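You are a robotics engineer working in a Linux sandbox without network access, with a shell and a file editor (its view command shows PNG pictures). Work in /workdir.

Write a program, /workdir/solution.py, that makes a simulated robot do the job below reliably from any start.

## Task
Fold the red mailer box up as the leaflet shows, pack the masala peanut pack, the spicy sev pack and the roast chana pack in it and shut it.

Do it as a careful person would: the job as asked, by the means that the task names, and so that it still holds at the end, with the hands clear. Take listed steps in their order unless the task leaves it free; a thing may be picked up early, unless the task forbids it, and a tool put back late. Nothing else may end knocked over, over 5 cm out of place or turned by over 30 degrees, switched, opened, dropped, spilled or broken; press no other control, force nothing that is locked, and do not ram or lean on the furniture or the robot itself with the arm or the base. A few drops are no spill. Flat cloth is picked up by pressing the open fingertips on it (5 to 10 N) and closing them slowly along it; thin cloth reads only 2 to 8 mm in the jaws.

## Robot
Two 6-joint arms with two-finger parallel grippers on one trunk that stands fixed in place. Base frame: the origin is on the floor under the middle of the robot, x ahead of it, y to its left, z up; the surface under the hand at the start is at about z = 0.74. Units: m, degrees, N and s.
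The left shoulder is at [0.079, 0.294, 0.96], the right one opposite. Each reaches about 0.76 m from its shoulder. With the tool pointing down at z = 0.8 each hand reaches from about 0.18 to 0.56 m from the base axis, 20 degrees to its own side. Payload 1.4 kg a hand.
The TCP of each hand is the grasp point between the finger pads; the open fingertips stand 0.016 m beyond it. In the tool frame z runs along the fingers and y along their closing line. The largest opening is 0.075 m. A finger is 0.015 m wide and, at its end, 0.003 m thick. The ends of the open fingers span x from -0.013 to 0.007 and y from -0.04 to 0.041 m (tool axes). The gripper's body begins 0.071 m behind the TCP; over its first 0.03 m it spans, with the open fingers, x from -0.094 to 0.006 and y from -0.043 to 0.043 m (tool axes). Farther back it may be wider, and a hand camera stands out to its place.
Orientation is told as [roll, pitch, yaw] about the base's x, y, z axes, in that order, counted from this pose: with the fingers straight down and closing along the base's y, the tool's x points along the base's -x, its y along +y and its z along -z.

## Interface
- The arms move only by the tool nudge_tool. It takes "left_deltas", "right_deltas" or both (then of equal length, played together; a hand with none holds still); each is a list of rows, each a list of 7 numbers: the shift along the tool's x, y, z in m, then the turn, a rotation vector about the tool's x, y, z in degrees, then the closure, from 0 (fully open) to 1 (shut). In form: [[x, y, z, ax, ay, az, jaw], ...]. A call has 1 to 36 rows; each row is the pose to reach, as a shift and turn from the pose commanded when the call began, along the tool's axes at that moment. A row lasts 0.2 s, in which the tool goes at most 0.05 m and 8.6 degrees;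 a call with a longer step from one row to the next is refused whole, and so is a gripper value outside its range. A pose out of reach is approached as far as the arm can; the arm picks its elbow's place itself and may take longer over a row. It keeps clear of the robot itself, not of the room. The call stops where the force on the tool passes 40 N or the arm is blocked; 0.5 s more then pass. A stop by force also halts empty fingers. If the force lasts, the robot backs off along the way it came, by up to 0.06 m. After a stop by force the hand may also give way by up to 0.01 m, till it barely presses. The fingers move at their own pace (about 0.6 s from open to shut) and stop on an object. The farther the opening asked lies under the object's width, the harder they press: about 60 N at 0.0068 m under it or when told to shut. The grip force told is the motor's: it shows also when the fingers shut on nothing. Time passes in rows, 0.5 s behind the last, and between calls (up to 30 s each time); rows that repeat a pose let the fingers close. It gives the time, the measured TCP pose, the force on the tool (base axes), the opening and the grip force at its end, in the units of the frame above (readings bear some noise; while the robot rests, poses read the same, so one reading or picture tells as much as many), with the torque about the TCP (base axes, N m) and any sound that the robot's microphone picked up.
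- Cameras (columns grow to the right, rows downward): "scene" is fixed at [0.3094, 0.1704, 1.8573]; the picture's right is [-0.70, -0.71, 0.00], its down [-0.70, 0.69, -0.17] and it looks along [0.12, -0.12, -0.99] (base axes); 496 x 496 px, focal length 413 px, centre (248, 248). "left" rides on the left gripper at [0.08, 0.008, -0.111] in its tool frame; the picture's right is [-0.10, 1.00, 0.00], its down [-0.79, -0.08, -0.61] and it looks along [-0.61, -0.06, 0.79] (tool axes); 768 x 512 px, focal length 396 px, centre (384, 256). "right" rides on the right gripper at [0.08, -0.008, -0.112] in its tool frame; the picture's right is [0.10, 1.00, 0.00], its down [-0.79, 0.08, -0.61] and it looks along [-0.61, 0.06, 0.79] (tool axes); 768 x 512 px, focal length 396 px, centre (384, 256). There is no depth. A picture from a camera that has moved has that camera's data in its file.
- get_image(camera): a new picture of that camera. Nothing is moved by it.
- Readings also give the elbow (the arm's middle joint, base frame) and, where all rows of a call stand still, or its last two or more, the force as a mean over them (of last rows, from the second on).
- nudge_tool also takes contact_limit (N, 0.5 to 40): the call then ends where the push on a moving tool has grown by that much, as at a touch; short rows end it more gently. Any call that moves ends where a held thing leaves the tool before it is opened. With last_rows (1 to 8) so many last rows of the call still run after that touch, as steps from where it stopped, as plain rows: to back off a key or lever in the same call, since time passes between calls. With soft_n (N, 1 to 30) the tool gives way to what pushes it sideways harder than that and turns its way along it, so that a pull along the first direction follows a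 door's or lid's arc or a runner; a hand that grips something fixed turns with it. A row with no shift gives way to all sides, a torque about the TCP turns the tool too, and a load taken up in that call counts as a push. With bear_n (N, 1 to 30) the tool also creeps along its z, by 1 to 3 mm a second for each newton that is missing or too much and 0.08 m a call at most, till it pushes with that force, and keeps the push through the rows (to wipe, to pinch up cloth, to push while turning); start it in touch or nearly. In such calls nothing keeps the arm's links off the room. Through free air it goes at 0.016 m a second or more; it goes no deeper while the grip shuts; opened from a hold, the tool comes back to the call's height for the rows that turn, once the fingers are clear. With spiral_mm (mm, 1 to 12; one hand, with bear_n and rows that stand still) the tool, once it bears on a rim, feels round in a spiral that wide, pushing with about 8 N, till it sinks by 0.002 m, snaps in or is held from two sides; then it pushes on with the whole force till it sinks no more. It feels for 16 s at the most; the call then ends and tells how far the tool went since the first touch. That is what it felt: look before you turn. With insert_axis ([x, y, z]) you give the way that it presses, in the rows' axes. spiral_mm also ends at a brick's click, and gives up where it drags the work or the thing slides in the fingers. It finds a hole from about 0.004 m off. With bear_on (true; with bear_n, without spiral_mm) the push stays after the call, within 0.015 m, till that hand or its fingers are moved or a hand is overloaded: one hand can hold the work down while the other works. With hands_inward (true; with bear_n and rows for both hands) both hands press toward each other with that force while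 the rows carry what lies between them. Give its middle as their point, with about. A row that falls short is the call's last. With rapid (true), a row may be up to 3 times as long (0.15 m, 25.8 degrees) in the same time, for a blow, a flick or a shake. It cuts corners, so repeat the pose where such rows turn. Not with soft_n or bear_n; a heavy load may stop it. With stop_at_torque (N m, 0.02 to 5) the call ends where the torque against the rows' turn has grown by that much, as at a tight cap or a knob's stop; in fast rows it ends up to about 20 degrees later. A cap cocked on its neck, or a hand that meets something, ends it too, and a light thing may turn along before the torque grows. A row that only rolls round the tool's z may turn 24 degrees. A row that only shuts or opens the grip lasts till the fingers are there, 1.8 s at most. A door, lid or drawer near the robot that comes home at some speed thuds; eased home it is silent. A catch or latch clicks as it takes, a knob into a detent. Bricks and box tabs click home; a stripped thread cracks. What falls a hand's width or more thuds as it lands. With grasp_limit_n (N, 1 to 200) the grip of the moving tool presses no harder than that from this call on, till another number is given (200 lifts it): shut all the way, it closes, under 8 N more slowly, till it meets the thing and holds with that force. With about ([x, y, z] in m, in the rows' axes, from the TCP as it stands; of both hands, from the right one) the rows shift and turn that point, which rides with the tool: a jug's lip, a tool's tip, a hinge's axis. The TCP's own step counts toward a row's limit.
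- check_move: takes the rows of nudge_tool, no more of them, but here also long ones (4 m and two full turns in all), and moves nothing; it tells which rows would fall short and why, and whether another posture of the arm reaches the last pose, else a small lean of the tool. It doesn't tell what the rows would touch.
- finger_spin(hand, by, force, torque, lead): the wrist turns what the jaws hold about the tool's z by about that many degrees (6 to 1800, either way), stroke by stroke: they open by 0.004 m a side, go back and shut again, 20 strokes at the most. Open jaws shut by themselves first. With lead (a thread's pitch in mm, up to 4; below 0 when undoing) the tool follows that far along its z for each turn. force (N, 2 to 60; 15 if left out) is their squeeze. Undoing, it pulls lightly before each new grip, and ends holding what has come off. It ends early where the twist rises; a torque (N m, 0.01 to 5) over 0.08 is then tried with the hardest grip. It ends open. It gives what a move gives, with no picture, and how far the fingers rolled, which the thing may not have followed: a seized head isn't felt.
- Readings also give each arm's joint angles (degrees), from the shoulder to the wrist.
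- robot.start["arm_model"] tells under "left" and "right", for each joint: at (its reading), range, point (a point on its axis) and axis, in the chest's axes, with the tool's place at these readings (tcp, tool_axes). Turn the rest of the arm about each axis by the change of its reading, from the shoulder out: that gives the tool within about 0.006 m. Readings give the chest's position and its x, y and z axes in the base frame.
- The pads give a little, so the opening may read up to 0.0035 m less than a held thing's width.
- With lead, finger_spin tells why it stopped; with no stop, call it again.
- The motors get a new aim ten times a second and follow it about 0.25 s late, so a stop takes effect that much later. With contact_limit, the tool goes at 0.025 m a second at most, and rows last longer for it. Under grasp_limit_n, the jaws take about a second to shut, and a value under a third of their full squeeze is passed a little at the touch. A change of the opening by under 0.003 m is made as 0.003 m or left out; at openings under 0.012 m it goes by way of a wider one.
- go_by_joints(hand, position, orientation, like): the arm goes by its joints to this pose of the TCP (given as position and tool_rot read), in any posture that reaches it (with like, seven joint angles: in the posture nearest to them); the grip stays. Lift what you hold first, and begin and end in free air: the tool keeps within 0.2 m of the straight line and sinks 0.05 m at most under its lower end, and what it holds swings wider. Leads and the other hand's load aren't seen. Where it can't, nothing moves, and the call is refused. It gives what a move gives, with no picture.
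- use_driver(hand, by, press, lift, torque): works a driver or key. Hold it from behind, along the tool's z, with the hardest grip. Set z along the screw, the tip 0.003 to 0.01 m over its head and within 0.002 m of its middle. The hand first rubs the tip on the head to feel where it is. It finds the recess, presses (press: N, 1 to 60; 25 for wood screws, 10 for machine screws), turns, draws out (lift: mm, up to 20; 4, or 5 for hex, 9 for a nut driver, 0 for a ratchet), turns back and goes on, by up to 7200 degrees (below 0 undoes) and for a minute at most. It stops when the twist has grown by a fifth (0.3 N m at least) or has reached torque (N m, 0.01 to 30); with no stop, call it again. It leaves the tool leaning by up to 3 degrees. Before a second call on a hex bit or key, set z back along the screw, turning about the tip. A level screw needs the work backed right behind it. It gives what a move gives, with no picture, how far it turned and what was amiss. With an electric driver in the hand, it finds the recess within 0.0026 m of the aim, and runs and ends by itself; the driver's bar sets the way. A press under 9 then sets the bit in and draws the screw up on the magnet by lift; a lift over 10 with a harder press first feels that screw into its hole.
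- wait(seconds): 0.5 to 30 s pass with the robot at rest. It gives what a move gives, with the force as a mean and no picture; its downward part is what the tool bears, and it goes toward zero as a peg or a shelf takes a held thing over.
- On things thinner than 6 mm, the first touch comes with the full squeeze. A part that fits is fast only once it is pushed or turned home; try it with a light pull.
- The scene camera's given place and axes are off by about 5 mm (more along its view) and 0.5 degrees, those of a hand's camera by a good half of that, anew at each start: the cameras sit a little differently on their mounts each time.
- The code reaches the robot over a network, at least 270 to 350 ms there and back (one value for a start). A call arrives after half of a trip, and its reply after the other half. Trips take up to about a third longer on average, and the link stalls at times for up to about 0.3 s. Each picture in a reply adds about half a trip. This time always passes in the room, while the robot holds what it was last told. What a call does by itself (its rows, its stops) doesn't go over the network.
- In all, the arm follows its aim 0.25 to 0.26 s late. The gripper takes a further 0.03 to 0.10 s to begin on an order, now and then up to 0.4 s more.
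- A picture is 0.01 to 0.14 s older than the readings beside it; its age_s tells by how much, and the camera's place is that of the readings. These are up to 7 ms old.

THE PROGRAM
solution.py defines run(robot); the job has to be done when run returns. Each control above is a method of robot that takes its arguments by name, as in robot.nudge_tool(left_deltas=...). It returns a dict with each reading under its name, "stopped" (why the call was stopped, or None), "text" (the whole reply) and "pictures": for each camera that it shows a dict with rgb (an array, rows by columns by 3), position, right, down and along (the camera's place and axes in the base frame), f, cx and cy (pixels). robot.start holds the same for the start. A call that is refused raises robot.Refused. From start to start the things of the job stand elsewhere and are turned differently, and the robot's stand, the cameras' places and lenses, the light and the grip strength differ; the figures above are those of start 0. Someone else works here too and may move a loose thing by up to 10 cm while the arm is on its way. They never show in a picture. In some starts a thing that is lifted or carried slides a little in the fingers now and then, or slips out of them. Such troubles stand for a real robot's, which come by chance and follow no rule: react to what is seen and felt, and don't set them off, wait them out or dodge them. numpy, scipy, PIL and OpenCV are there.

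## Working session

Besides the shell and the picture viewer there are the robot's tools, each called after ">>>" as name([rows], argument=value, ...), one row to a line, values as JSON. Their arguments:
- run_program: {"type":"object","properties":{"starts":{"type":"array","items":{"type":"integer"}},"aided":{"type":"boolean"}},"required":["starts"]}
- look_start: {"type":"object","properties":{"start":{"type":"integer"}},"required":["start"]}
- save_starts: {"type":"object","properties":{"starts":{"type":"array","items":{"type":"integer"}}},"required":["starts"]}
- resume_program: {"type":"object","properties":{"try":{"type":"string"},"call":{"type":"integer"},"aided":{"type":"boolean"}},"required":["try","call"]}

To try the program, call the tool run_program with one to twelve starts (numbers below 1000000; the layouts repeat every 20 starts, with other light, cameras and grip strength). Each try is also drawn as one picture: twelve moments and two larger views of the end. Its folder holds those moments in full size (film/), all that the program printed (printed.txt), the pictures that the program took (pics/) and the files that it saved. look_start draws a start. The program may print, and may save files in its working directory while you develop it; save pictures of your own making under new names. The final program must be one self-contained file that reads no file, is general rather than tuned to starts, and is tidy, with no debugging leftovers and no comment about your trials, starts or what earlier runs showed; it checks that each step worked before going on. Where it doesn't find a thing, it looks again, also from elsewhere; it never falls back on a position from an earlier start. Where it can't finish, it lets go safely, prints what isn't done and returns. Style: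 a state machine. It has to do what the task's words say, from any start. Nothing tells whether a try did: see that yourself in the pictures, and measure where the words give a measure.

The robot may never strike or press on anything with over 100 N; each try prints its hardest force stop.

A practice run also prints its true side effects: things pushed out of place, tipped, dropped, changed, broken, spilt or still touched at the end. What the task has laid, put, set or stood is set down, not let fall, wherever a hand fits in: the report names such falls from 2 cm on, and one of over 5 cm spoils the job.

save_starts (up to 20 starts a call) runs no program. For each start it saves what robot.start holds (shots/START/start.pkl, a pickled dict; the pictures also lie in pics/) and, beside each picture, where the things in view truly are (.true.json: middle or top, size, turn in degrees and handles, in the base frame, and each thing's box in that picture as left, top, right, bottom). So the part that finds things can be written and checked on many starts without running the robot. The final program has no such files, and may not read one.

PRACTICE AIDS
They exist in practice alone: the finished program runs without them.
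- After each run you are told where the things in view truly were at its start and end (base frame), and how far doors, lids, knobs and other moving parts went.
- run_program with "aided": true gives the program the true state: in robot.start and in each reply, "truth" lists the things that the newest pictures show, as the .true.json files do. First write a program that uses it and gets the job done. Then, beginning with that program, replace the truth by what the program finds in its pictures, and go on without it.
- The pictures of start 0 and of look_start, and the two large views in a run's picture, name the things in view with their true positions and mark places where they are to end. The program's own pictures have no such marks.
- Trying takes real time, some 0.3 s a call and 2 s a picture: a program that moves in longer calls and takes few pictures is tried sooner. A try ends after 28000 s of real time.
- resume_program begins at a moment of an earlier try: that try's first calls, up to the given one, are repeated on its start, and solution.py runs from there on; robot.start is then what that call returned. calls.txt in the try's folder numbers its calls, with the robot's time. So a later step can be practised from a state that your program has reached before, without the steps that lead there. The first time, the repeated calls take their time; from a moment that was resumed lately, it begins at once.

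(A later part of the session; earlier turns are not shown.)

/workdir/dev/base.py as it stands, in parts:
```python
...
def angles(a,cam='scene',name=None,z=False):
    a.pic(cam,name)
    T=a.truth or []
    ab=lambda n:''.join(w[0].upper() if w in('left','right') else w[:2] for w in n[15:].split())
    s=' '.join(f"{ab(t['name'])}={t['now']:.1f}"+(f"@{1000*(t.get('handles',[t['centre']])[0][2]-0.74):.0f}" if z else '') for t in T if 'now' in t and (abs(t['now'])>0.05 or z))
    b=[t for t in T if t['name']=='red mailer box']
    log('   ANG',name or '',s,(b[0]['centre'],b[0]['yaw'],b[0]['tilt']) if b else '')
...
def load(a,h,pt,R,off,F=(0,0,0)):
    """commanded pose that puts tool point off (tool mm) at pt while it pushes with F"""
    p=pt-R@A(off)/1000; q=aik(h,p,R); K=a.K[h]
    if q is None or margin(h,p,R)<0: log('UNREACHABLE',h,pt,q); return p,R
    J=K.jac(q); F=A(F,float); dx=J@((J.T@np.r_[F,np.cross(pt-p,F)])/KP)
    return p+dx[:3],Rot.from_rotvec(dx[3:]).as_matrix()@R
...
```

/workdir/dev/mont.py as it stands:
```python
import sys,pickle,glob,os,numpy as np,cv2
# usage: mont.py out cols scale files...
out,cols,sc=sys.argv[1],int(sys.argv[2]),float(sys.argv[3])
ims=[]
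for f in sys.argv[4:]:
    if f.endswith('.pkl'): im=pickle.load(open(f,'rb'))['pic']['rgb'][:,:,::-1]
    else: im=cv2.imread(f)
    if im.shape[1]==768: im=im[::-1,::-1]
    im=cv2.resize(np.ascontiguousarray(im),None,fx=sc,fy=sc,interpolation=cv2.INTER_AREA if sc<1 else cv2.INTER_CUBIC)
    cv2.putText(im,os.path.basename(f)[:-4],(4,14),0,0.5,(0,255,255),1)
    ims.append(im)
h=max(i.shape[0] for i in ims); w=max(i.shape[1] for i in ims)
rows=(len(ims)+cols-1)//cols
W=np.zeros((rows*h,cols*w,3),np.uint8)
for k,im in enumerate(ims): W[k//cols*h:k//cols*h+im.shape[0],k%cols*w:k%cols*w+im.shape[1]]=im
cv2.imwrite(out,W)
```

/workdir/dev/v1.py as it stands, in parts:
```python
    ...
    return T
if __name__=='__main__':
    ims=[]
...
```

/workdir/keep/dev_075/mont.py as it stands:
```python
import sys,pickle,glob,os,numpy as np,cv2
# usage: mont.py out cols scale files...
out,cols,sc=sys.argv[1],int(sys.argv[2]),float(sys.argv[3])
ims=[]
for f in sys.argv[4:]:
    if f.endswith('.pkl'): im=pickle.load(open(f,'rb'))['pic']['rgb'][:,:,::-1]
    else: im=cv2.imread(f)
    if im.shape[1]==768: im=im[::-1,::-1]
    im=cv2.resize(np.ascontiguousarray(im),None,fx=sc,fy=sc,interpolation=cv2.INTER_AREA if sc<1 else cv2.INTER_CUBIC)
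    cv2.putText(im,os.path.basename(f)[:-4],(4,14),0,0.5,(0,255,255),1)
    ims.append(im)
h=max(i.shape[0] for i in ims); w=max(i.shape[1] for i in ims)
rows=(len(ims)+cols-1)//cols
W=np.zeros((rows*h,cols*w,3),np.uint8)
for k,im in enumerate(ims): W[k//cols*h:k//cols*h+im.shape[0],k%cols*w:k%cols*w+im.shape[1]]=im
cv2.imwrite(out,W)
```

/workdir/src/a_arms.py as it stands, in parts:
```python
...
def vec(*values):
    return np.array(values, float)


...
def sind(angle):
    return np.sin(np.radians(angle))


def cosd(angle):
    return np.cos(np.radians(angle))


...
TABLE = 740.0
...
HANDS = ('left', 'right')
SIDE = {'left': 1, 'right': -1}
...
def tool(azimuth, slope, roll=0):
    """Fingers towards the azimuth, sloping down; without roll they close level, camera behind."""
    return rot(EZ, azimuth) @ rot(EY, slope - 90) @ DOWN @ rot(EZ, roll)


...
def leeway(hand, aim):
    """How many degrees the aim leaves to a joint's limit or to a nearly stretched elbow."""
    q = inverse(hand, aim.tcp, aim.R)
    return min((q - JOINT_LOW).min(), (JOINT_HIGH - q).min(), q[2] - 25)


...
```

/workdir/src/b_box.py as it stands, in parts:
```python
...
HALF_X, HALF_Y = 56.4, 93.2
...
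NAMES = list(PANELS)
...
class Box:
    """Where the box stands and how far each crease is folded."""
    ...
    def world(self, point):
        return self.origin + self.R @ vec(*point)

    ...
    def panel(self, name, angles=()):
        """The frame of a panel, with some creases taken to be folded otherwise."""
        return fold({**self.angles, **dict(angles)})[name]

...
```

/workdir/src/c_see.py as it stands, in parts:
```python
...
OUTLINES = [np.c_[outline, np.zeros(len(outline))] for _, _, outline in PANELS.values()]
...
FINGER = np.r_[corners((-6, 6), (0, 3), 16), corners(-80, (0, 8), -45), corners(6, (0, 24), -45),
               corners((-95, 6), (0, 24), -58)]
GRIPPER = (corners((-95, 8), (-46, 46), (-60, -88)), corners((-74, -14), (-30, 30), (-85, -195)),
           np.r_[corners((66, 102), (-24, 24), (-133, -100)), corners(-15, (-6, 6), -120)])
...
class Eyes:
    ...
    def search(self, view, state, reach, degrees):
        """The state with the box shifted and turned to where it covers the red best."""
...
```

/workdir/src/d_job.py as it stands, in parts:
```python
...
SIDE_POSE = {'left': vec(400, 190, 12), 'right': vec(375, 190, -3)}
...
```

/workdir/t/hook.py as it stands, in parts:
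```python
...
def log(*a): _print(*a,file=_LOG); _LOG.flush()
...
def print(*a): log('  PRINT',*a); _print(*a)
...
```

```bash
cd /workdir; sed -n 286,346p src/c_see.py; grep -n "== \|PRINT\|^L \|  ! " runs/117_start44/log.txt | sed -n '/close the right/,$p' | cut -c1-230 | head -50
```

```text
        """Fit, and set panels free whose edges are not where they should be, as long as that helps."""
        best, loose = self.fit(views, prior, spread), [name not in self.fixed for name in CREASES]
        while (freedom := (20 * best.stray[1:] + 10 * CARRIED[best.stray].any(0)) * loose).any():
            spread = np.maximum(spread, np.r_[np.zeros(6), freedom])
            fit = self.fit(views, prior, spread)
            if fit.merit < best.merit + CLEARLY or fit.match < best.match:
                break
            best = fit
        return best

    def best_fit(self, views, priors):
        """The fit from the first prior, unless another one is clearly better."""
        first, *others = (self.free_fit(views, *prior) for prior in priors)
        return max([first] + [fit for fit in others if fit.merit > first.merit + CLEARLY], key=lambda fit: fit.merit)

    def look(self, *cameras, slip=5, tilt=0.2):
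        """Bring the box up to date, and return how far it was from where it was taken to be."""
        views, before = [self.take(camera) for camera in cameras], self.box.pose
        fit = self.best_fit(views, self.priors(slip, tilt))
        if fit.match < 0.65:
            if 'scene' not in cameras:
                views.insert(0, self.take('scene'))
            moved = [(self.search(views[0], prior, 140, 45), spread) for prior, spread in self.priors(8, tilt)]
            fit = self.best_fit(views, [*self.priors(slip, tilt), *moved])
        self.accept(views, fit, 0.45)
        return np.linalg.norm((self.box.pose - before) * (1, 1, 2))

    def find_blank(self, camera):
        """Find the flat blank anywhere in a camera's picture."""
        view, (prior, spread) = self.take(camera), next(self.priors(8, 0.1))
        prior[POSE][:2] = 400, 170
        for reach in (500, 60):
            prior = self.search(view, prior, reach, 180)
        self.accept([view], self.fit([view], prior, spread), 0.6)

    def accept(self, views, fit, least):
        if fit.match < least:
            raise Trouble('the box is not to be made out')
        self.errors, self.covariance = fit.state[:LASTING], fit.covariance[:LASTING, :LASTING] + DRIFT
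        self.expected, self.views = {}, {view.camera: view for view in views}
        for view, play in zip(views, fit.state[ANGLES.stop:].reshape(-1, 6)):
            if view.camera in HANDS:
                self.arms.offset[view.camera] = fit.state[OFFSET[view.camera]] + play
        self.box.place(*fit.state[POSE][:3])
        for name, angle, doubt in zip(CREASES, fit.state[ANGLES], np.diag(fit.covariance)[ANGLES] ** 0.5):
            self.box.angles[name] = self.fixed.get(name, angle)
            self.doubt[name] = max(doubt, min(self.doubt[name], 3))

    def search(self, view, state, reach, degrees):
        """The state with the box shifted and turned to where it covers the red best."""
        eye, place, found = view.eye(state), vec(*state[POSE][:2], TABLE), []
        margin = int(reach * view.f / np.linalg.norm(place - eye[0]) / view.scale)
        weight, middle = np.pad(view.weight, margin), view.pixels(place, eye)
        for yaw in np.arange(-degrees, degrees + 1, 5):
            trial = state.copy()
            trial[POSE][2] = (trial[POSE][2] + yaw + 180) % 360 - 180
            shadow = view.shadow(Shape(trial).outlines(), eye).astype(np.float32)
            shift = np.subtract(cv2.minMaxLoc(cv2.matchTemplate(weight, shadow, cv2.TM_CCORR))[3], margin)
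            trial[POSE][:2] = view.on_level(middle + shift * view.scale, eye, TABLE)[:2]
            found.append((view.cover(Shape(trial).outlines(), eye), trial))
        return max(found, key=lambda result: result[0])[1]
219:== 6 close the right side #221 t437 real647
221:L #224 confirm:133/hover:138 sl 0.96 [402 185  13] d[-9.  -1.8 -0.3] Lt86(80) Li94(100)
225:L #229 carry:243/carry_by_side:270 sr 0.93 [376 187  -3] d[-9.5 -1.2 -0. ] Lt86(80) Li94(100)
232:L #237 fold_ear:481/close_side:579 sr 0.82 0.94 0.83 0.89 0.88 0.83 0.93 [382 205   2] d[-10.5  -2.5  -0.5] Rbe84~10
238:L #244 fold_ear:481/close_side:580 sr 0.91 0.87 0.87 0.90 [382 205   1] d[-9.5 -1.8 -0.9] lid-23 Rfe85~10 Rbe84(68)~9 Rw52
246:  ! 252 roll_side:540/close_side:586 {'stopped': 'stopped in row 12 (right hand): the arm was blocked; the commanded pose is now the measured one', 'stopped in row 12 (right hand)': 'the arm was blocked; the commanded pose is 
248:  PRINT Trouble while trying to close the right side: stopped in row 12 (right hand): the arm was blocked; the commanded pose is now the measured one
249:== 99 back off #252 t516 real815
256:L #262 inspect:130/back_off:181 slr 0.71 0.77 0.77 0.93 0.94 [376 206  -7] d[-9.4 -2.9 -0.2] lid-27 tuck0 Rfe85~15 Rbe86~15 Rw46 Ro-0 Rt13~16 Ri23(-0)~17
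257:== 6 close the right side #262 t530 real851
259:L #265 confirm:133/hover:138 sl 0.84 0.87 [376 206  -7] d[-8.8 -2.6 -0.4] Rfe85~15 Rbe80~14 Rt11~12 Ri21~12
263:L #270 carry:243/carry_by_side:270 sr 0.92 [377 193  -3] d[-9.5 -2.4 -0.4] Rfe85~15 Rbe78(40)~14 Rt11~10 Ri20~10
276:  PRINT Trouble while trying to close the right side: the right side does not close
277:== 99 back off #282 t580 real939
284:L #292 inspect:130/back_off:181 slr 0.73 0.74 0.74 0.88 0.92 [377 192  -2] d[-9.1 -2.8 -0.3] lid-27 tuck-0 Rfe84~15 Rbe73~24 Rw50 Ro-1 Rt10~17 Ri21(0)~18
285:== 6 close the right side #292 t593 real968
287:L #295 confirm:133/hover:138 sl 0.92 [377 192  -2] d[-8.6 -2.8 -0.4] Rfe84~15 Rbe60~16 Rt12~13 Ri18~13
291:L #300 carry:243/carry_by_side:270 sr 0.91 [376 193  -3] d[-8.8 -2.2 -0.7] Rfe83~15 Rbe58(40)~13 Rt12~10 Ri19~11
298:L #308 fold_ear:481/close_side:579 sr 0.90 [376 198  -2] d[-9.6 -2.2 -0.7] Rfe83~14 Rbe85~8 Rt14(30)~7 Ri20(1)~8
310:  PRINT Trouble while trying to close the right side: the right side does not close
311:== 99 back off #319 t659 real1077
318:L #329 inspect:130/back_off:181 slr 0.75 0.77 0.78 0.89 0.95 [376 196  -3] d[-9.4 -2.3 -0.6] lid-26(-29) tuck-0 Rfe82~15 Rbe88~11 Rw61 Ro1 Rt15~17 Ri22(-0)~17
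319:== 6 close the right side #329 t673 real1098
321:L #332 confirm:133/hover:138 sl 0.93 [376 196  -3] d[-9.4 -2.  -0.8] Rfe83~15 Rbe85(81)~4 Rw62 Rt13~13 Ri19~13
325:L #337 carry:243/carry_by_side:270 sr 0.94 [375 193  -3] d[-9.2 -2.  -0.8] Rfe82~15 Rbe85(81)~4 Rt15~10 Ri19~10
338:  PRINT Trouble while trying to close the right side: the right side does not close
339:== 99 back off #349 t722 real1157
346:L #359 inspect:130/back_off:181 slr 0.74 0.85 0.88 0.94 [373 194  -3] d[-9.9 -2.  -0.8] lid-26(-29) tuck-1 Rfe81~15 Rbe88~10 Rw61 Ro5 Rt18~18 Ri18(0)~17
347:== 6 close the right side #359 t735 real1179
349:L #362 confirm:133/hover:138 sl 0.92 [373 194  -3] d[-10.3  -1.8  -1. ] Rfe81(84)~15 Rbe85 Rt16~13 Ri19~13
353:L #367 carry:243/carry_by_side:270 sr 0.91 [373 192  -3] d[-10.7  -2.2   0.1] Rfe80(84)~14 Rt15~10 Ri19~10
366:  PRINT Trouble while trying to close the right side: the right side does not close
367:== 99 back off #379 t784 real1246
374:L #389 inspect:130/back_off:181 slr 0.75 0.76 0.77 0.85 0.91 [373 192  -2] d[-9.5 -2.1 -0.3] lid-25(-29) tuck-1 Rfe79~23 Rbe87~10 Rw62 Ro4 Rt9~17 Ri24(0)~17
375:  PRINT Not done: close the right side, lock the right side, fold the right wing, fold the left wing, fold the tuck flap, crease the tuck flap, pack the masala peanut pack, pack the spicy sev pack, pack the roast chana pack, s
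```

```bash
cd /workdir; sed -n 219,248p runs/117_start44/log.txt | cut -c1-200; echo; for r in runs/11[67]_start*; do echo -n "$r: "; grep "^L .*fold_ear" $r/log.txt | sed -E 's/.*\] d\[[^]]*\]//' | tr '\n' '|' | cut -c1-220; echo; done
```

```text
== 6 close the right side #221 t437 real647
s #222 hover:137/straddle:264 l at[ 8 90 97] e[0 0 2] w38
L #224 confirm:133/hover:138 sl 0.96 [402 185  13] d[-9.  -1.8 -0.3] Lt86(80) Li94(100)
m #225 straddle:265/carry_by_side:268 l at[ 9 88 29] e[ 1 -2  2] w38
j #226 pinch:159/carry_by_side:269 l (0, 40) w8.7
m #227 carry:240/carry_by_side:270 l at[ 8 92 28] e[ 1 -3  1] w9
L #229 carry:243/carry_by_side:270 sr 0.93 [376 187  -3] d[-9.5 -1.2 -0. ] Lt86(80) Li94(100)
m #230 lean:156/close_side:577 l at[ 6 88 25] e[-3 -3 -3] w9
s #231 fold_ear:476/close_side:579 r at[ 106 -157   63] e[ 0 -3  1] w0
m #232 fold_ear:477/close_side:579 r at[ 106 -101   25] e[ 0 -2  3] w0
m #233 fold_ear:478/close_side:579 r at[ 48 -59  27] e[12 -4  5] w0
m #234 fold_ear:479/close_side:579 r at[ -24 -140   45] e[ 0  1 -2] w0
s #235 fold_ear:480/close_side:579 r at[  -4 -211   71] e[-4 -1 -4] w75
L #237 fold_ear:481/close_side:579 sr 0.82 0.94 0.83 0.89 0.88 0.83 0.93 [382 205   2] d[-10.5  -2.5  -0.5] Rbe84~10
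s #238 fold_ear:476/close_side:580 r at[ -92 -180   60] e[ 2 -3 -2] w0
m #239 fold_ear:477/close_side:580 r at[ -93 -123   24] e[1 0 2] w0
m #240 fold_ear:478/close_side:580 r at[-44 -53  26] e[-8  2  4] w0
m #241 fold_ear:479/close_side:580 r at[  22 -143   42] e[-2 -2 -5] w0
s #242 fold_ear:480/close_side:580 r at[   1 -212   73] e[ 1 -2 -2] w75
L #244 fold_ear:481/close_side:580 sr 0.91 0.87 0.87 0.90 [382 205   1] d[-9.5 -1.8 -0.9] lid-23 Rfe85~10 Rbe84(68)~9 Rw52
s #245 raise_side:506/close_side:585 r at[  20 -274   68] e[ 0  1 -2] w0
m #246 raise_side:508/close_side:585 l at[ 4 92 29] e[-1  1 -1] w9
m #247 raise_side:509/close_side:585 r at[  -2 -207   28] e[-2 -2  0] w0
m #248 raise_side:510/close_side:585 l at[ 5 85 25] e[-1 -1  0] w9
m #249 raise_side:511/close_side:585 r at[ -1 -81 121] e[-1  5  3] w75
m #250 raise_side:513/close_side:585 r at[ -5 -48  77] e[-5 -3 -8] w75
m #251 raise_side:514/close_side:585 r at[  1 -57  43] e[ -7 -13  -9] w72
  ! 252 roll_side:540/close_side:586 {'stopped': 'stopped in row 12 (right hand): the arm was blocked; the commanded pose is now the measured one', 'stopped in row 12 (right hand)': 'the arm was block
m #252 roll_side:540/close_side:586 r at[   4 -140   37] e[ -4 -74  26] w40
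  PRINT Trouble while trying to close the right side: stopped in row 12 (right hand): the arm was blocked; the commanded pose is now the measured one

runs/116_start44:  front84 Lbe85(82)~10| Lfe85~10 Lbe85(82)~10| Lt86(80) Li94(100) Rbe85~10| Lt86(80) Li94(100) Rfe85~10 Rbe86~9|

runs/116_start48:  front82 Lbe85(83)~9| Lfe85~10 Lbe86(83)~9| Lt86(80) Li94(100) Rbe85~10| Lt86(80) Li94(100) Rfe85~10 Rbe85~10|

runs/116_start54:  front81 Lbe85~10| Lfe85(82)~10 Lbe86~10| Lt86(80) Li94(100) Rbe84~10| Lt86(80) Li94(100) Rfe85~10 Rbe84~10|

runs/116_start56:  tilt1.0 front80 Lbe85(89)~10 Rfe-14(-21)| tilt1.0 Lfe85(82)~10 Lbe86(89)~10 Rfe-14(-21)| Lt86(80) Li94(100) Rbe84~10| Lt86(80) Li94(100) Rfe85~10 Rbe84~10|

runs/116_start58:  front82 Lbe85(83)~10| Lfe85(87)~10 Lbe86(83)~10| Lt86(80) Li94(100) Rbe85~10| Lt86(80) Li94(100) Rfe85(83)~10 Rbe84(90)~9|

runs/116_start59:  tilt1.0 front81 Lbe86~9| tilt1.0 Lfe85~10 Lbe87~7| Li94(99) Rbe84~10| Li94(99) Rfe85~10 Rbe84~10|

runs/116_start60:  front82 Lbe85~10| Lfe85~10 Lbe85~10| Lt86(81) Li94(100) Rfe-1(-25) Rbe85~10| Lt86(81) Li94(100) Rfe85~10 Rbe84~10|

runs/116_start61:  front83 Lbe85(82)~10| Lfe85~10 Lbe85(82)~10|

runs/116_start62:  front81 Lbe85~9 Rfe-17(-22)~4| Lfe85~10 Lbe85~9 Rfe-17(-22)~4| Lt86(81) Li94(100) Rfe-18(-25) Rbe85~10| Lt86(81) Li94(100) Rfe85~10 Rbe84~10|

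runs/116_start63:  tilt1.0 front82 Lbe85~9 Rfe-17(-23)| tilt1.0 Lfe85~10 Lbe85~9 Rfe-17(-23)| Lt86(80) Li94(100) Rbe85~10| Lt86(80) Li94(100) Rfe85~10 Rbe85~10|

runs/117_start44:  front82 Lbe85(83)~10| Lfe85~10 Lbe85(83)~10| Rbe84~10| lid-23 Rfe85~10 Rbe84(68)~9 Rw52| Rfe83~14 Rbe85~8 Rt14(30)~7 Ri20(1)~8|

runs/117_start61:  front83 Lbe85~10| front83 Lfe85~10 Lbe85~10| Lt86(81) Li94(100) Rbe85~10| Lt86(81) Li94(100) Rfe85~10 Rbe84~10|

runs/117_start64:  front82 Lbe84(82)~8| Lfe85~10 Lbe84~7| Lt86(80) Li94(100) Rbe85~10| Lt86(80) Li94(100) Rfe85~10 Rbe85~10|

runs/117_start65:  front82 Lbe85(88)~10| Lfe85~10 Lbe86(88)~10| Lt86(80) Li94(100) Rbe85~10| Lt86(80) Li94(100) Rfe85~10 Rbe85(87)~10|

runs/117_start66:  front82 Lbe85~10| Lfe85~10 Lbe85~10| Lt86(80) Li94(100) Rbe85~10| Lt86(80) Li94(100) Rfe85(83)~10 Rbe85~10|

runs/117_start67:  front81 Lbe85~10| Lfe85~10 Lbe85~10| Lt86(81) Li94(100) Rbe84~10| Lt86(81) Li94(100) Rfe85~10 Rbe84~10|

runs/117_start68:  tilt1.0 front83 Lbe86~7| Lfe85~10 Lbe86(84)~6| Lt86(80) Li94(100) Rbe84~10| Lt86(80) Li94(100) Rfe85~10 Rbe84~10|

runs/117_start69:  front82 Lbe85~8| Lfe85~10 Lbe85~7| Lt86(80) Li94(101) Rbe85~10| Lt86(80) Li94(101) Rfe85(82)~10 Rbe85~10|

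runs/117_start70:  front82 Lbe85(88)~10| Lfe85(83)~10 Lbe86(88)~10| Lt86(81) Li94(100) Rbe84~10| Lt86(81) Li94(100) Rfe85~10 Rbe84~10|

runs/117_start71:  front81 Lbe85(88)~10 Rfe-17(-22)| Lfe85~10 Lbe85(88)~10 Rfe-17(-22)| Lt86(81) Li94(100) Rbe85~10| Lt86(81) Li94(100) Rfe85~10 Rbe84(88)~10|
```

```bash
cd /workdir; cat > /tmp/e1.py <<'E'
import glob,pickle,re,numpy as np
np.set_printoptions(precision=0,suppress=True,linewidth=200)
for r in sorted(glob.glob('runs/11[3-7]_start*')):
    try: d=pickle.load(open(r+'/data.pkl','rb'))
    except: continue
    L=open(r+'/log.txt').read().split('\n')
    k=[i for i,l in enumerate(L) if 'close the right' in l]
    if not k: continue
    seg=L[k[0]:k[0]+20]
    poses=[re.search(r'\[ *(\d+) +(\d+) +(-?\d+)\]',l).groups() for l in seg if l.startswith('L ') and ('carry:' in l or 'fold_ear' in l)]
    poses=np.array(poses,float)
    lag=[re.search(r' e(\[.*?\])',l)[1] for l in seg if 'fold_ear:478' in l or 'fold_ear:47' in l and l.startswith('m') and re.search(r'at\[ *4\d +-[56]\d|at\[ *3\d +-[56]\d',l)]
    lk=[x for x in d['looks'] if 'fold_ear' in x['tag'] and any(v[1]=='right' for v in x['views'])]
    t=lk[0]['truth'][0] if lk else {}
    t2=lk[-1]['truth'][0] if lk else {}
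    pre=[x for x in d['looks'] if x['tag'].startswith('carry:')]
    tl=[x['truth'][0].get('lid') for x in pre]
    print(r[5:],poses[1]-poses[0] if len(poses)>1 else '',lag[:1],'Rw',t.get('right wing'),t2.get('right wing'),'Rbe',t.get('right back ear'),t2.get('right back ear'),'lid',t.get('lid'),t2.get('lid'))
E
python /tmp/e1.py
```

```text
113_start56  [] Rw None None Rbe None None lid None None
114_start41 [0. 3. 0.] ['[ 8 -3  7]'] Rw None None Rbe None None lid None None
114_start44 [0. 2. 0.] ['[ 7 -2  8]'] Rw None None Rbe None None lid None None
114_start54 [ 0.  1. -1.] ['[8 1 9]'] Rw None None Rbe None 86.2 lid None None
114_start56 [-3.  0.  0.] ['[10  3 10]'] Rw None None Rbe None None lid None None
115_start56  [] Rw None None Rbe None None lid None None
116_start44 [-1.  4.  0.] ['[7 0 6]'] Rw None None Rbe None None lid None None
116_start48 [-2.  2.  0.] ['[7 2 8]'] Rw None None Rbe None None lid None None
116_start54 [ 0.  0. -1.] ['[10  4 10]'] Rw None None Rbe None None lid None None
116_start56 [-1. -1.  0.] ['[12  2 10]'] Rw None None Rbe None None lid None None
116_start58 [-1.  3.  0.] ['[7 1 7]'] Rw None None Rbe None 89.8 lid -35.5 None
116_start59 [ 0. -1.  0.] ['[11  4  9]'] Rw None None Rbe None None lid None None
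116_start60 [-3.  1. -1.] ['[10  5  9]'] Rw None None Rbe None None lid -36.1 None
116_start61  [] Rw None None Rbe None None lid None None
116_start62 [ 0.  0. -1.] ['[10  2 10]'] Rw None None Rbe None 85.3 lid None None
116_start63 [-1.  2.  0.] ['[9 1 8]'] Rw None None Rbe None None lid None None
117_start44 [ 6. 18.  5.] ['[12 -4  5]'] Rw None None Rbe None None lid None -28.7
117_start61 [2. 3. 0.] ['[ 7 -1  7]'] Rw None None Rbe None None lid None None
117_start64 [-1.  1.  0.] ['[8 1 8]'] Rw None None Rbe None None lid None None
117_start65 [0. 0. 0.] ['[11  3 10]'] Rw None None Rbe None 87.1 lid None None
117_start66 [-1.  1.  0.] ['[9 2 8]'] Rw None None Rbe None None lid None None
117_start67 [ 0.  1. -1.] ['[10  3  9]'] Rw None None Rbe None 85.3 lid None None
117_start68 [-2.  1. -1.] ['[9 0 8]'] Rw None None Rbe None None lid None None
117_start69 [0. 2. 0.] ['[6 0 6]'] Rw None None Rbe None None lid None None
117_start70 [1. 0. 0.] ['[12  2  8]'] Rw None None Rbe None 83.1 lid None None
117_start71 [-1.  1.  0.] ['[11  1  9]'] Rw None None Rbe None 87.5 lid -37.7 None
```

```bash
cd /workdir; ls runs/117_start44/ ; ls runs/117_start44/pics | sed -n 1,200p | tr '\n' ' ' | cut -c1-1500; cat t/mont.py; cat t/tr.py | head -30
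```

```text
calls.txt
data.pkl
film
film.png
log.txt
pics
printed.txt
solution.py
state0.pkl
state1.pkl
state2.pkl
state3.pkl
state4.pkl
state5.pkl
state6.pkl
state6_1.pkl
state6_2.pkl
state6_3.pkl
state6_4.pkl
state99.pkl
state99_1.pkl
state99_2.pkl
state99_3.pkl
state99_4.pkl
000_left.json 000_left.png 000_right.json 000_right.png 000_scene.json 000_scene.png 005_scene.json 005_scene.png 007_left.json 007_left.png 010_left.json 010_left.png 013_left.json 013_left.png 016_left.json 016_left.png 020_right.json 020_right.png 023_right.json 023_right.png 025_right.json 025_right.png 028_right.json 028_right.png 031_scene.json 031_scene.png 032_left.json 032_left.png 033_right.json 033_right.png 036_scene.json 036_scene.png 037_left.json 037_left.png 045_scene.json 045_scene.png 046_left.json 046_left.png 048_scene.json 048_scene.png 049_left.json 049_left.png 057_scene.json 057_scene.png 058_left.json 058_left.png 060_scene.json 060_scene.png 061_left.json 061_left.png 069_scene.json 069_scene.png 070_left.json 070_left.png 072_scene.json 072_scene.png 073_left.json 073_left.png 074_right.json 074_right.png 076_scene.json 076_scene.png 077_right.json 077_right.png 088_scene.json 088_scene.png 089_left.json 089_left.png 096_scene.json 096_scene.png 097_left.json 097_left.png 107_scene.json 107_scene.png 108_left.json 108_left.png 109_right.json 109_right.png 111_scene.json 111_scene.png 112_left.json 112_left.png 136_scene.json 136_scene.png 137_left.json 137_left.png 138_right.json 138_right.png 142_scene.json 142_scene.png 143_right.json 143_right.png 149_scene.json 149_scene.png 150_left.json 150_left.png 168_scene.json 168_scene.png 169_left.json 169_left.png 170_right.json 170_right.png 172_scene.json 172_scene.png 173_left.json 173_left.png 177_s
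import sys
from PIL import Image, ImageDraw
# mont.py RUN name1 name2 ... ; scene pictures are cropped round the box
run=sys.argv[1]; ims=[]
for n in sys.argv[2:]:
    if ':' in n: run,n=n.split(':')
    im=Image.open(f'/workdir/runs/{run}/pics/{n}.png')
    im=im.crop((110,130,335,280)).resize((576,384),Image.LANCZOS) if 'scene' in n else im.resize((576,384))
    ImageDraw.Draw(im).text((4,4),run+' '+n,fill=(0,0,255)); ims.append(im)
c=min(3,len(ims)); W=Image.new('RGB',(576*c,384*((len(ims)+c-1)//c)))
for i,im in enumerate(ims): W.paste(im,(576*(i%c),384*(i//c)))
W.save('/tmp/v.png')
import sys,re
# tr.py RUN FROM TO : compact trace with lid/tuck/wing truths
run,a,b=sys.argv[1],int(sys.argv[2]),int(sys.argv[3]); out=''; last=''
for l in open(f'runs/{run}/log.txt'):
    m=re.search(r'(?:#|! )(\d+)',l)
    if m: n=int(m[1])
    if not a<=n<=b: continue
    p=l.split()
    if p[0]=='SEE': out+=' {'+' '.join(re.findall(r'\b((?:lid|tuck|Lw|Rw)-?\d+)',l.split(']')[-1]))+'}'
    elif p[0] in'ms':
        f=p[2].split('/')[0]; out+=('\n'+p[1]+' '+f if f!=last else '')+' '+p[3]+re.sub(r' +',' ',l[l.index('at[')+2:l.rindex(' w')]).replace('[ ','['); last=f
    else: out+='\n'+l.strip()[:170]; last=''
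print(out)
```

```bash
cd /workdir; ls runs/117_start44/pics | grep -E "^2[2-4].*png" | tr '\n' ' '; ls runs/116_start44/pics | grep -E "^2[2-4].*png" | tr '\n' ' '; python t/mont.py 117_start44 229_right 237_right 244_right 228_scene 236_scene 243_scene
```

```text
237_scene.png 238_left.png 239_right.png 241_scene.png 242_left.png 248_scene.png 249_left.png 234_scene.png 235_left.png 236_right.png 238_scene.png 239_left.png 245_scene.png 246_left.png 247_right.png 249_scene.png Traceback (most recent call last):
  File "/workdir/t/mont.py", line 7, in <module>
    im=Image.open(f'/workdir/runs/{run}/pics/{n}.png')
    fp = builtins.open(filename, "rb")
FileNotFoundError: [Errno 2] No such file or directory: '/workdir/runs/117_start44/pics/229_right.png'
```

View /tmp/v.png

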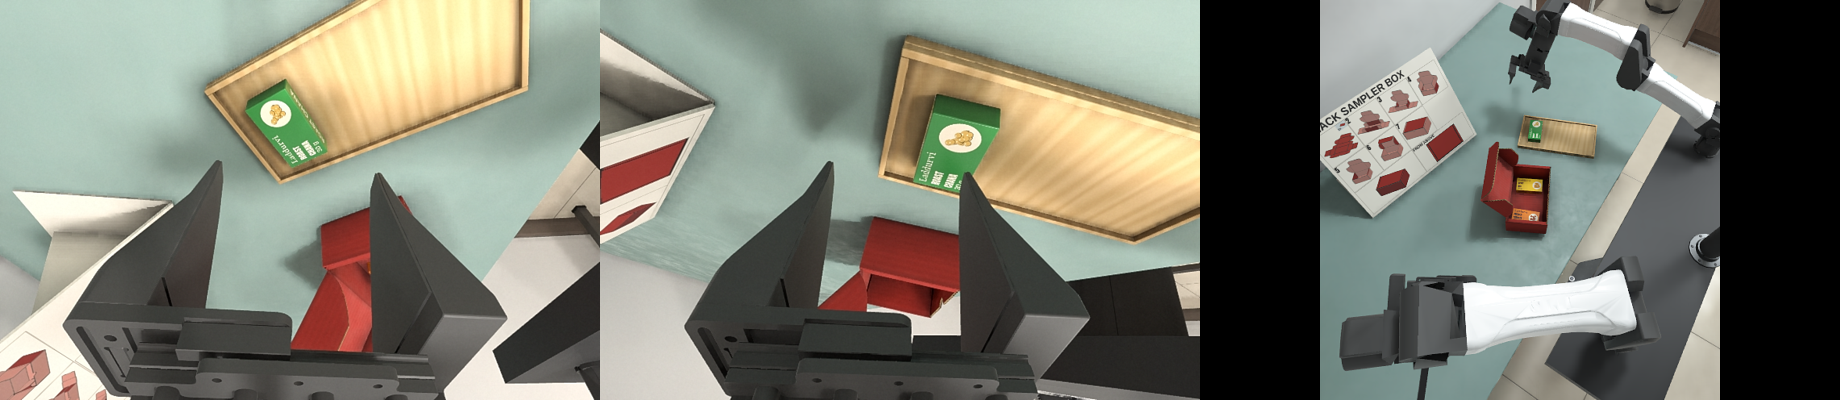

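```bash
cd /workdir; ls runs/117_start44/pics | grep png | awk -F_ '$1>=215 && $1<=290' | tr '\n' ' '; echo; sed -n 225,256p runs/117_start44/calls.txt | cut -c1-150
```

```text
237_scene.png 238_left.png 239_right.png 241_scene.png 242_left.png 248_scene.png 249_left.png 250_right.png 252_scene.png 253_left.png 257_scene.png 258_right.png 265_scene.png 266_right.png 272_scene.png 273_right.png 290_scene.png 
225 447.6 s nudge_tool
226 449.9 s nudge_tool
227 452.0 s nudge_tool
228 452.3 s get_image
229 452.8 s get_image
230 455.9 s nudge_tool
231 458.8 s nudge_tool
232 460.5 s nudge_tool
233 465.4 s nudge_tool
234 468.3 s nudge_tool
235 470.8 s nudge_tool
236 471.1 s get_image
237 471.6 s get_image
238 481.1 s nudge_tool
239 482.8 s nudge_tool
240 486.6 s nudge_tool
241 488.9 s nudge_tool
242 490.4 s nudge_tool
243 490.7 s get_image
244 491.2 s get_image
245 498.3 s nudge_tool
246 500.4 s nudge_tool
247 502.4 s nudge_tool
248 504.6 s nudge_tool
249 507.7 s nudge_tool
250 509.9 s nudge_tool
251 512.4 s nudge_tool
252 516.2 s nudge_tool
253 517.8 s go_by_joints
254 519.0 s nudge_tool
255 520.1 s go_by_joints
256 521.1 s nudge_tool
```

```bash
cd /workdir; python t/mont.py 117_start44 258_right 266_right 273_right 257_scene 265_scene 272_scene
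```

```text
(no output)
```

View /tmp/v.png

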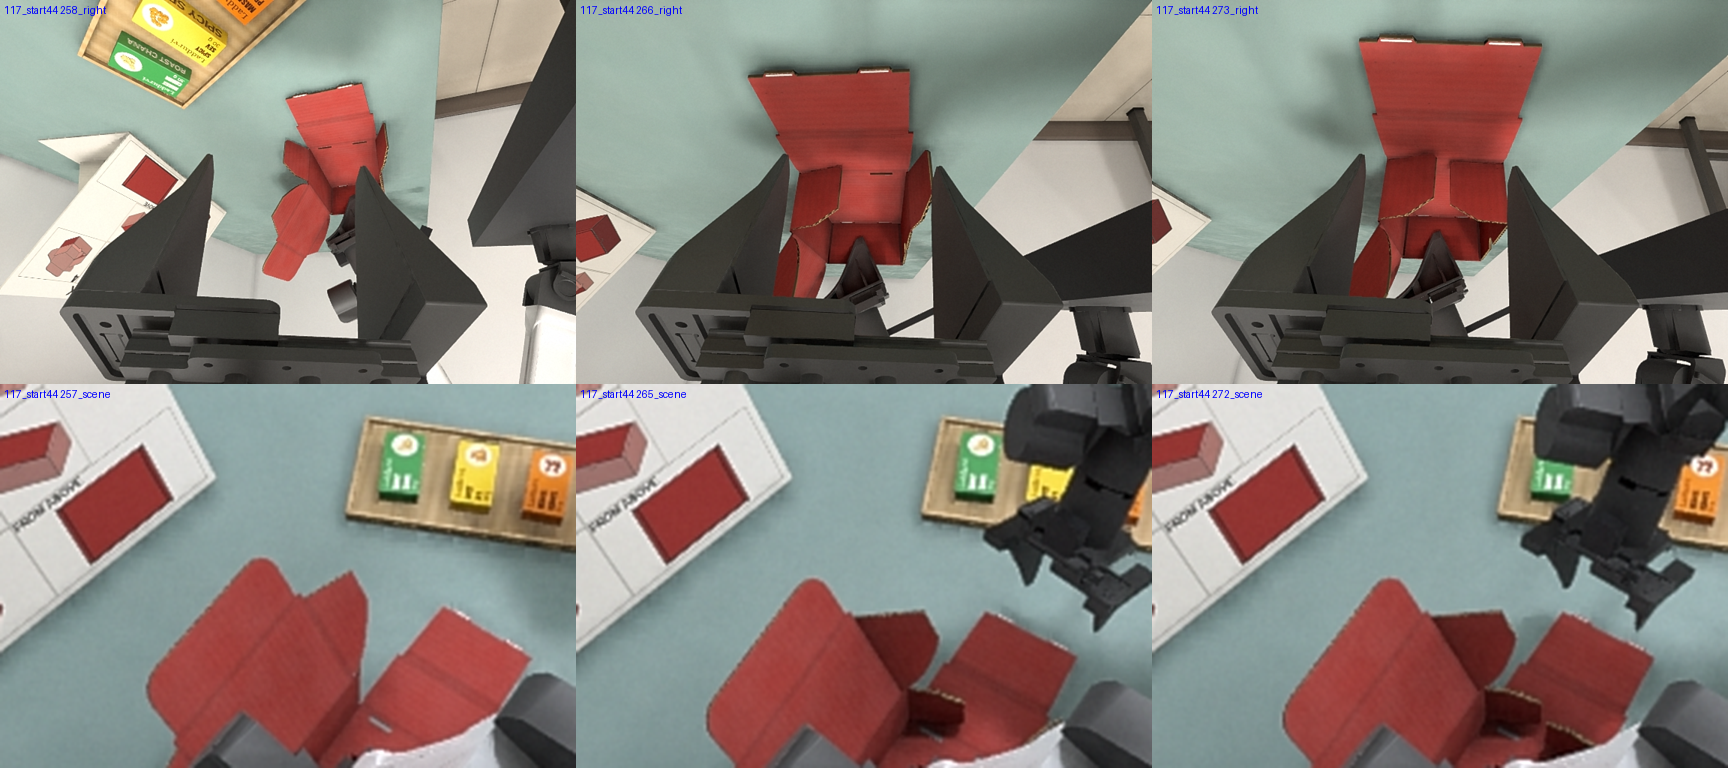

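```bash
cd /workdir; ls t/
```

```text
ang.py
bench.py
bk.py
dry.py
dryall.sh
ed.py
fk.sh
g1.py
g2.py
h.py
hook.py
hs.py
lg.sh
lk.py
mk.sh
mont.py
p0.py
p1.py
refit.py
s1.py
seat.py
set9.txt
sh.py
sh2.py
smoke.py
stray.py
sum.py
tr.py
wing.py
zoom.py
```

```bash
cd /workdir; cat > /tmp/e2.py <<'E'
exec(open('src/a_arms.py').read()+open('src/b_box.py').read()+open('src/c_see.py').read()+open('src/d_job.py').read())
from scipy.spatial import ConvexHull
np.set_printoptions(precision=0,suppress=True,linewidth=220)
parts=[FINGER,FINGER*(1,-1,1),*GRIPPER]
H=[ConvexHull(p).equations for p in parts]
def pts(box,name,ang):
    R,t=box.panel(name,ang); o=OUTLINES[NAMES.index(name)]
    P=np.concatenate([np.linspace(a,b,8) for a,b in zip(o,np.roll(o,-1,0))]); P=np.r_[P,(P+P.mean(0))/2]
    return np.array([box.world(R@p+t) for p in P])
def clear(aim,P):
    L=(P-aim.tcp)@aim.R
    return min((L@h[:,:3].T+h[:,3]).max(1).min() for h in H)
def mk(box,s,Rf,z=22):
    def aim(angle,push=0,radius=40,up=0,end=1):
        along, normal = vec(-end * sind(angle), s * cosd(angle), 0), vec(-end * cosd(angle), -s * sind(angle), 0)
        return box.aim(vec(end * HALF_X, s * 89.8, z + up) + radius * along - 4 * normal, Rf(s,angle), push * normal, gap=0)
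    return aim
old=lambda s,angle: tool(-s * np.interp(angle, (-45, 20, 155), (82, 80, 72)), np.interp(angle, (20, 155), (34, 44)), s * np.interp(angle, (10, 120), (-75, 0)))
def report(Rf,z=22,A=(-65,-40,-10,20,40,60,80,100,120,140,156,166)):
  print('angle',np.array(A))
  for hand in HANDS:
    s=SIDE[hand]; box=Box(*SIDE_POSE[hand]); box.angles.update({'front':85,'back':88,'lid':-30}); aim=mk(box,s,Rf,z)
    print(hand,'leeway',np.array([leeway(hand,aim(a)) for a in A]))
    for lid in(-22,-28,-36): print('  wing lid',lid,np.array([clear(aim(a),pts(box,hand+' wing',{'lid':lid})) for a in A]))
    print('  back      ',np.array([clear(aim(a),np.r_[pts(box,'back',{}),pts(box,'lid',{'lid':-25})]) for a in A]))
    print('  ear       ',np.array([clear(aim(a),pts(box,hand+' back ear',{hand+' back ear':a})) for a in A]))
    print('  front ear ',np.array([clear(aim(a),pts(box,hand+' front ear',{hand+' front ear':-25})) for a in A]))
    print('  table     ',np.array([min((aim(a).tcp+p@aim(a).R.T)[:,2].min() for p in parts[2:])-TABLE for a in A]),np.array([min((aim(a).tcp+p@aim(a).R.T)[:,2].min() for p in parts[:2])-TABLE for a in A]))
if __name__=='__main__': report(old)
E
python /tmp/e2.py
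```

```text
angle [-65 -40 -10  20  40  60  80 100 120 140 156 166]
left leeway [32. 32. 32. 32. 34. 35. 37. 39. 41. 42. 44. 46.]
  wing lid -22 [ 6. 14. 21. 18.  7.  4. -0.  7. 13.  7.  2. -3.]
  wing lid -28 [ 4. 13. 21. 18.  8.  7.  1. 12. 15.  9.  3. -2.]
  wing lid -36 [ 2. 13. 21. 18. 12. 11.  5. 15. 16. 11.  4.  0.]
  back       [25. 21. 30. 30. 33. 33. 25. 22. 22. 15.  8.  5.]
  ear        [-2. -4. -4. -3. -1.  0.  0. -2. -2. -4. -5. -5.]
  front ear  [60. 67. 76. 77. 57. 39. 32. 28. 29. 31. 35. 40.]
  table      [26. 26. 26. 27. 25. 18. 15. 16. 22. 26. 29. 29.] [18. 18. 18. 18. 17. 17. 17. 17. 17. 18. 18. 18.]
right leeway [49. 48. 49. 51. 55. 59. 63. 66. 69. 72. 70. 68.]
  wing lid -22 [ 6. 14. 21. 18.  7.  4. -0.  7. 13.  7.  2. -3.]
  wing lid -28 [ 4. 13. 21. 18.  8.  7.  1. 12. 15.  9.  3. -2.]
  wing lid -36 [ 2. 13. 21. 18. 12. 11.  5. 15. 16. 11.  4.  0.]
  back       [25. 21. 30. 30. 33. 33. 25. 22. 22. 15.  8.  5.]
  ear        [-2. -4. -4. -3. -1.  0.  0. -2. -2. -4. -5. -5.]
  front ear  [60. 67. 76. 77. 57. 39. 32. 28. 29. 31. 35. 40.]
  table      [26. 26. 26. 27. 25. 18. 15. 16. 22. 26. 29. 29.] [18. 18. 18. 18. 17. 17. 17. 17. 17. 18. 18. 18.]
```

```bash
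cd /workdir; cat > /tmp/e3.py <<'E'
exec(open('/tmp/e2.py').read().split("if __name__")[0])
box=Box(*SIDE_POSE['right']); box.angles.update({'front':85,'back':88,'lid':-30}); s=-1; hand='right'
W=np.concatenate([pts(box,'right wing',{'lid':l}) for l in(-20,-29,-38)]); B=np.r_[pts(box,'back',{}),pts(box,'lid',{'lid':-25})]
FE=np.concatenate([pts(box,'right front ear',{'right front ear':a}) for a in(-30,-10,85)])
for a in(-60,-20,20,50,80,110,140,160):
    E=pts(box,'right back ear',{'right back ear':a}); res=[]
    for az in range(55,111,5):
      for sl in range(22,56,4):
        for roll in range(-90,31,15):
            aim=mk(box,s,lambda s,_:tool(-s*az,sl,s*roll))(a)
            tb=min((aim.tcp+p@aim.R.T)[:,2].min() for p in parts[2:])-TABLE
            if tb<15: continue
            e=clear(aim,E)
            if e<-5.5: continue
            res.append((round(min(clear(aim,W),clear(aim,FE),clear(aim,B)+12)),az,sl,roll,round(e),round(tb)))
    res.sort(reverse=True); print(a,res[:7])
E
python /tmp/e3.py
```

```text
-60 [(12, 110, 30, -75, -4, 20), (11, 110, 30, -90, -2, 20), (11, 105, 30, -75, -4, 20), (10, 110, 30, -60, -3, 18), (10, 105, 30, -90, -3, 20), (10, 100, 30, -75, -4, 20), (10, 100, 30, -90, -3, 20)]
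-20 [(27, 60, 30, -90, -3, 20), (26, 75, 30, -90, -3, 20), (26, 70, 30, -90, -3, 20), (26, 65, 30, -90, -3, 20), (25, 80, 30, -90, -3, 20), (25, 60, 30, -75, -2, 20), (24, 85, 30, -90, -3, 20)]
20 [(39, 60, 30, -90, -3, 20), (36, 65, 30, -90, -3, 20), (36, 60, 30, -75, -2, 20), (35, 55, 34, -90, -3, 26), (34, 70, 30, -90, -3, 20), (33, 65, 30, -75, -3, 20), (33, 60, 34, -90, -3, 26)]
50 [(35, 60, 30, -90, -1, 20), (35, 55, 34, -90, -1, 26), (35, 55, 30, -90, -1, 20), (34, 65, 30, -90, -1, 20), (34, 60, 34, -90, -1, 26), (33, 55, 38, -90, -1, 33), (32, 70, 30, -90, -1, 20)]
80 [(17, 75, 30, -90, 1, 20), (17, 70, 34, -90, 0, 26), (17, 70, 30, -90, 0, 20), (17, 65, 38, -90, 0, 33), (17, 65, 34, -90, 0, 26), (17, 65, 30, -90, 0, 20), (16, 75, 42, 0, -4, 24)]
110 [(10, 70, 30, -90, 1, 20), (8, 90, 42, 15, -1, 22), (8, 85, 54, 15, -4, 54), (8, 85, 46, 0, -4, 35), (8, 85, 42, 0, -3, 24), (8, 80, 46, 0, -4, 35), (8, 80, 42, 0, -3, 24)]
140 [(11, 60, 54, 0, -4, 56), (10, 55, 54, 0, -5, 56), (10, 55, 50, 0, -4, 45), (9, 65, 54, 0, -4, 56), (9, 60, 50, 0, -4, 45), (8, 65, 50, 0, -4, 45), (8, 55, 54, 15, -4, 54)]
160 [(11, 55, 50, 15, -4, 44), (10, 55, 54, 15, -5, 54), (10, 55, 42, 0, -3, 24), (7, 60, 50, 15, -3, 44), (7, 60, 42, 0, -3, 24), (6, 60, 54, 15, -4, 54), (6, 55, 46, 15, -1, 33)]
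```

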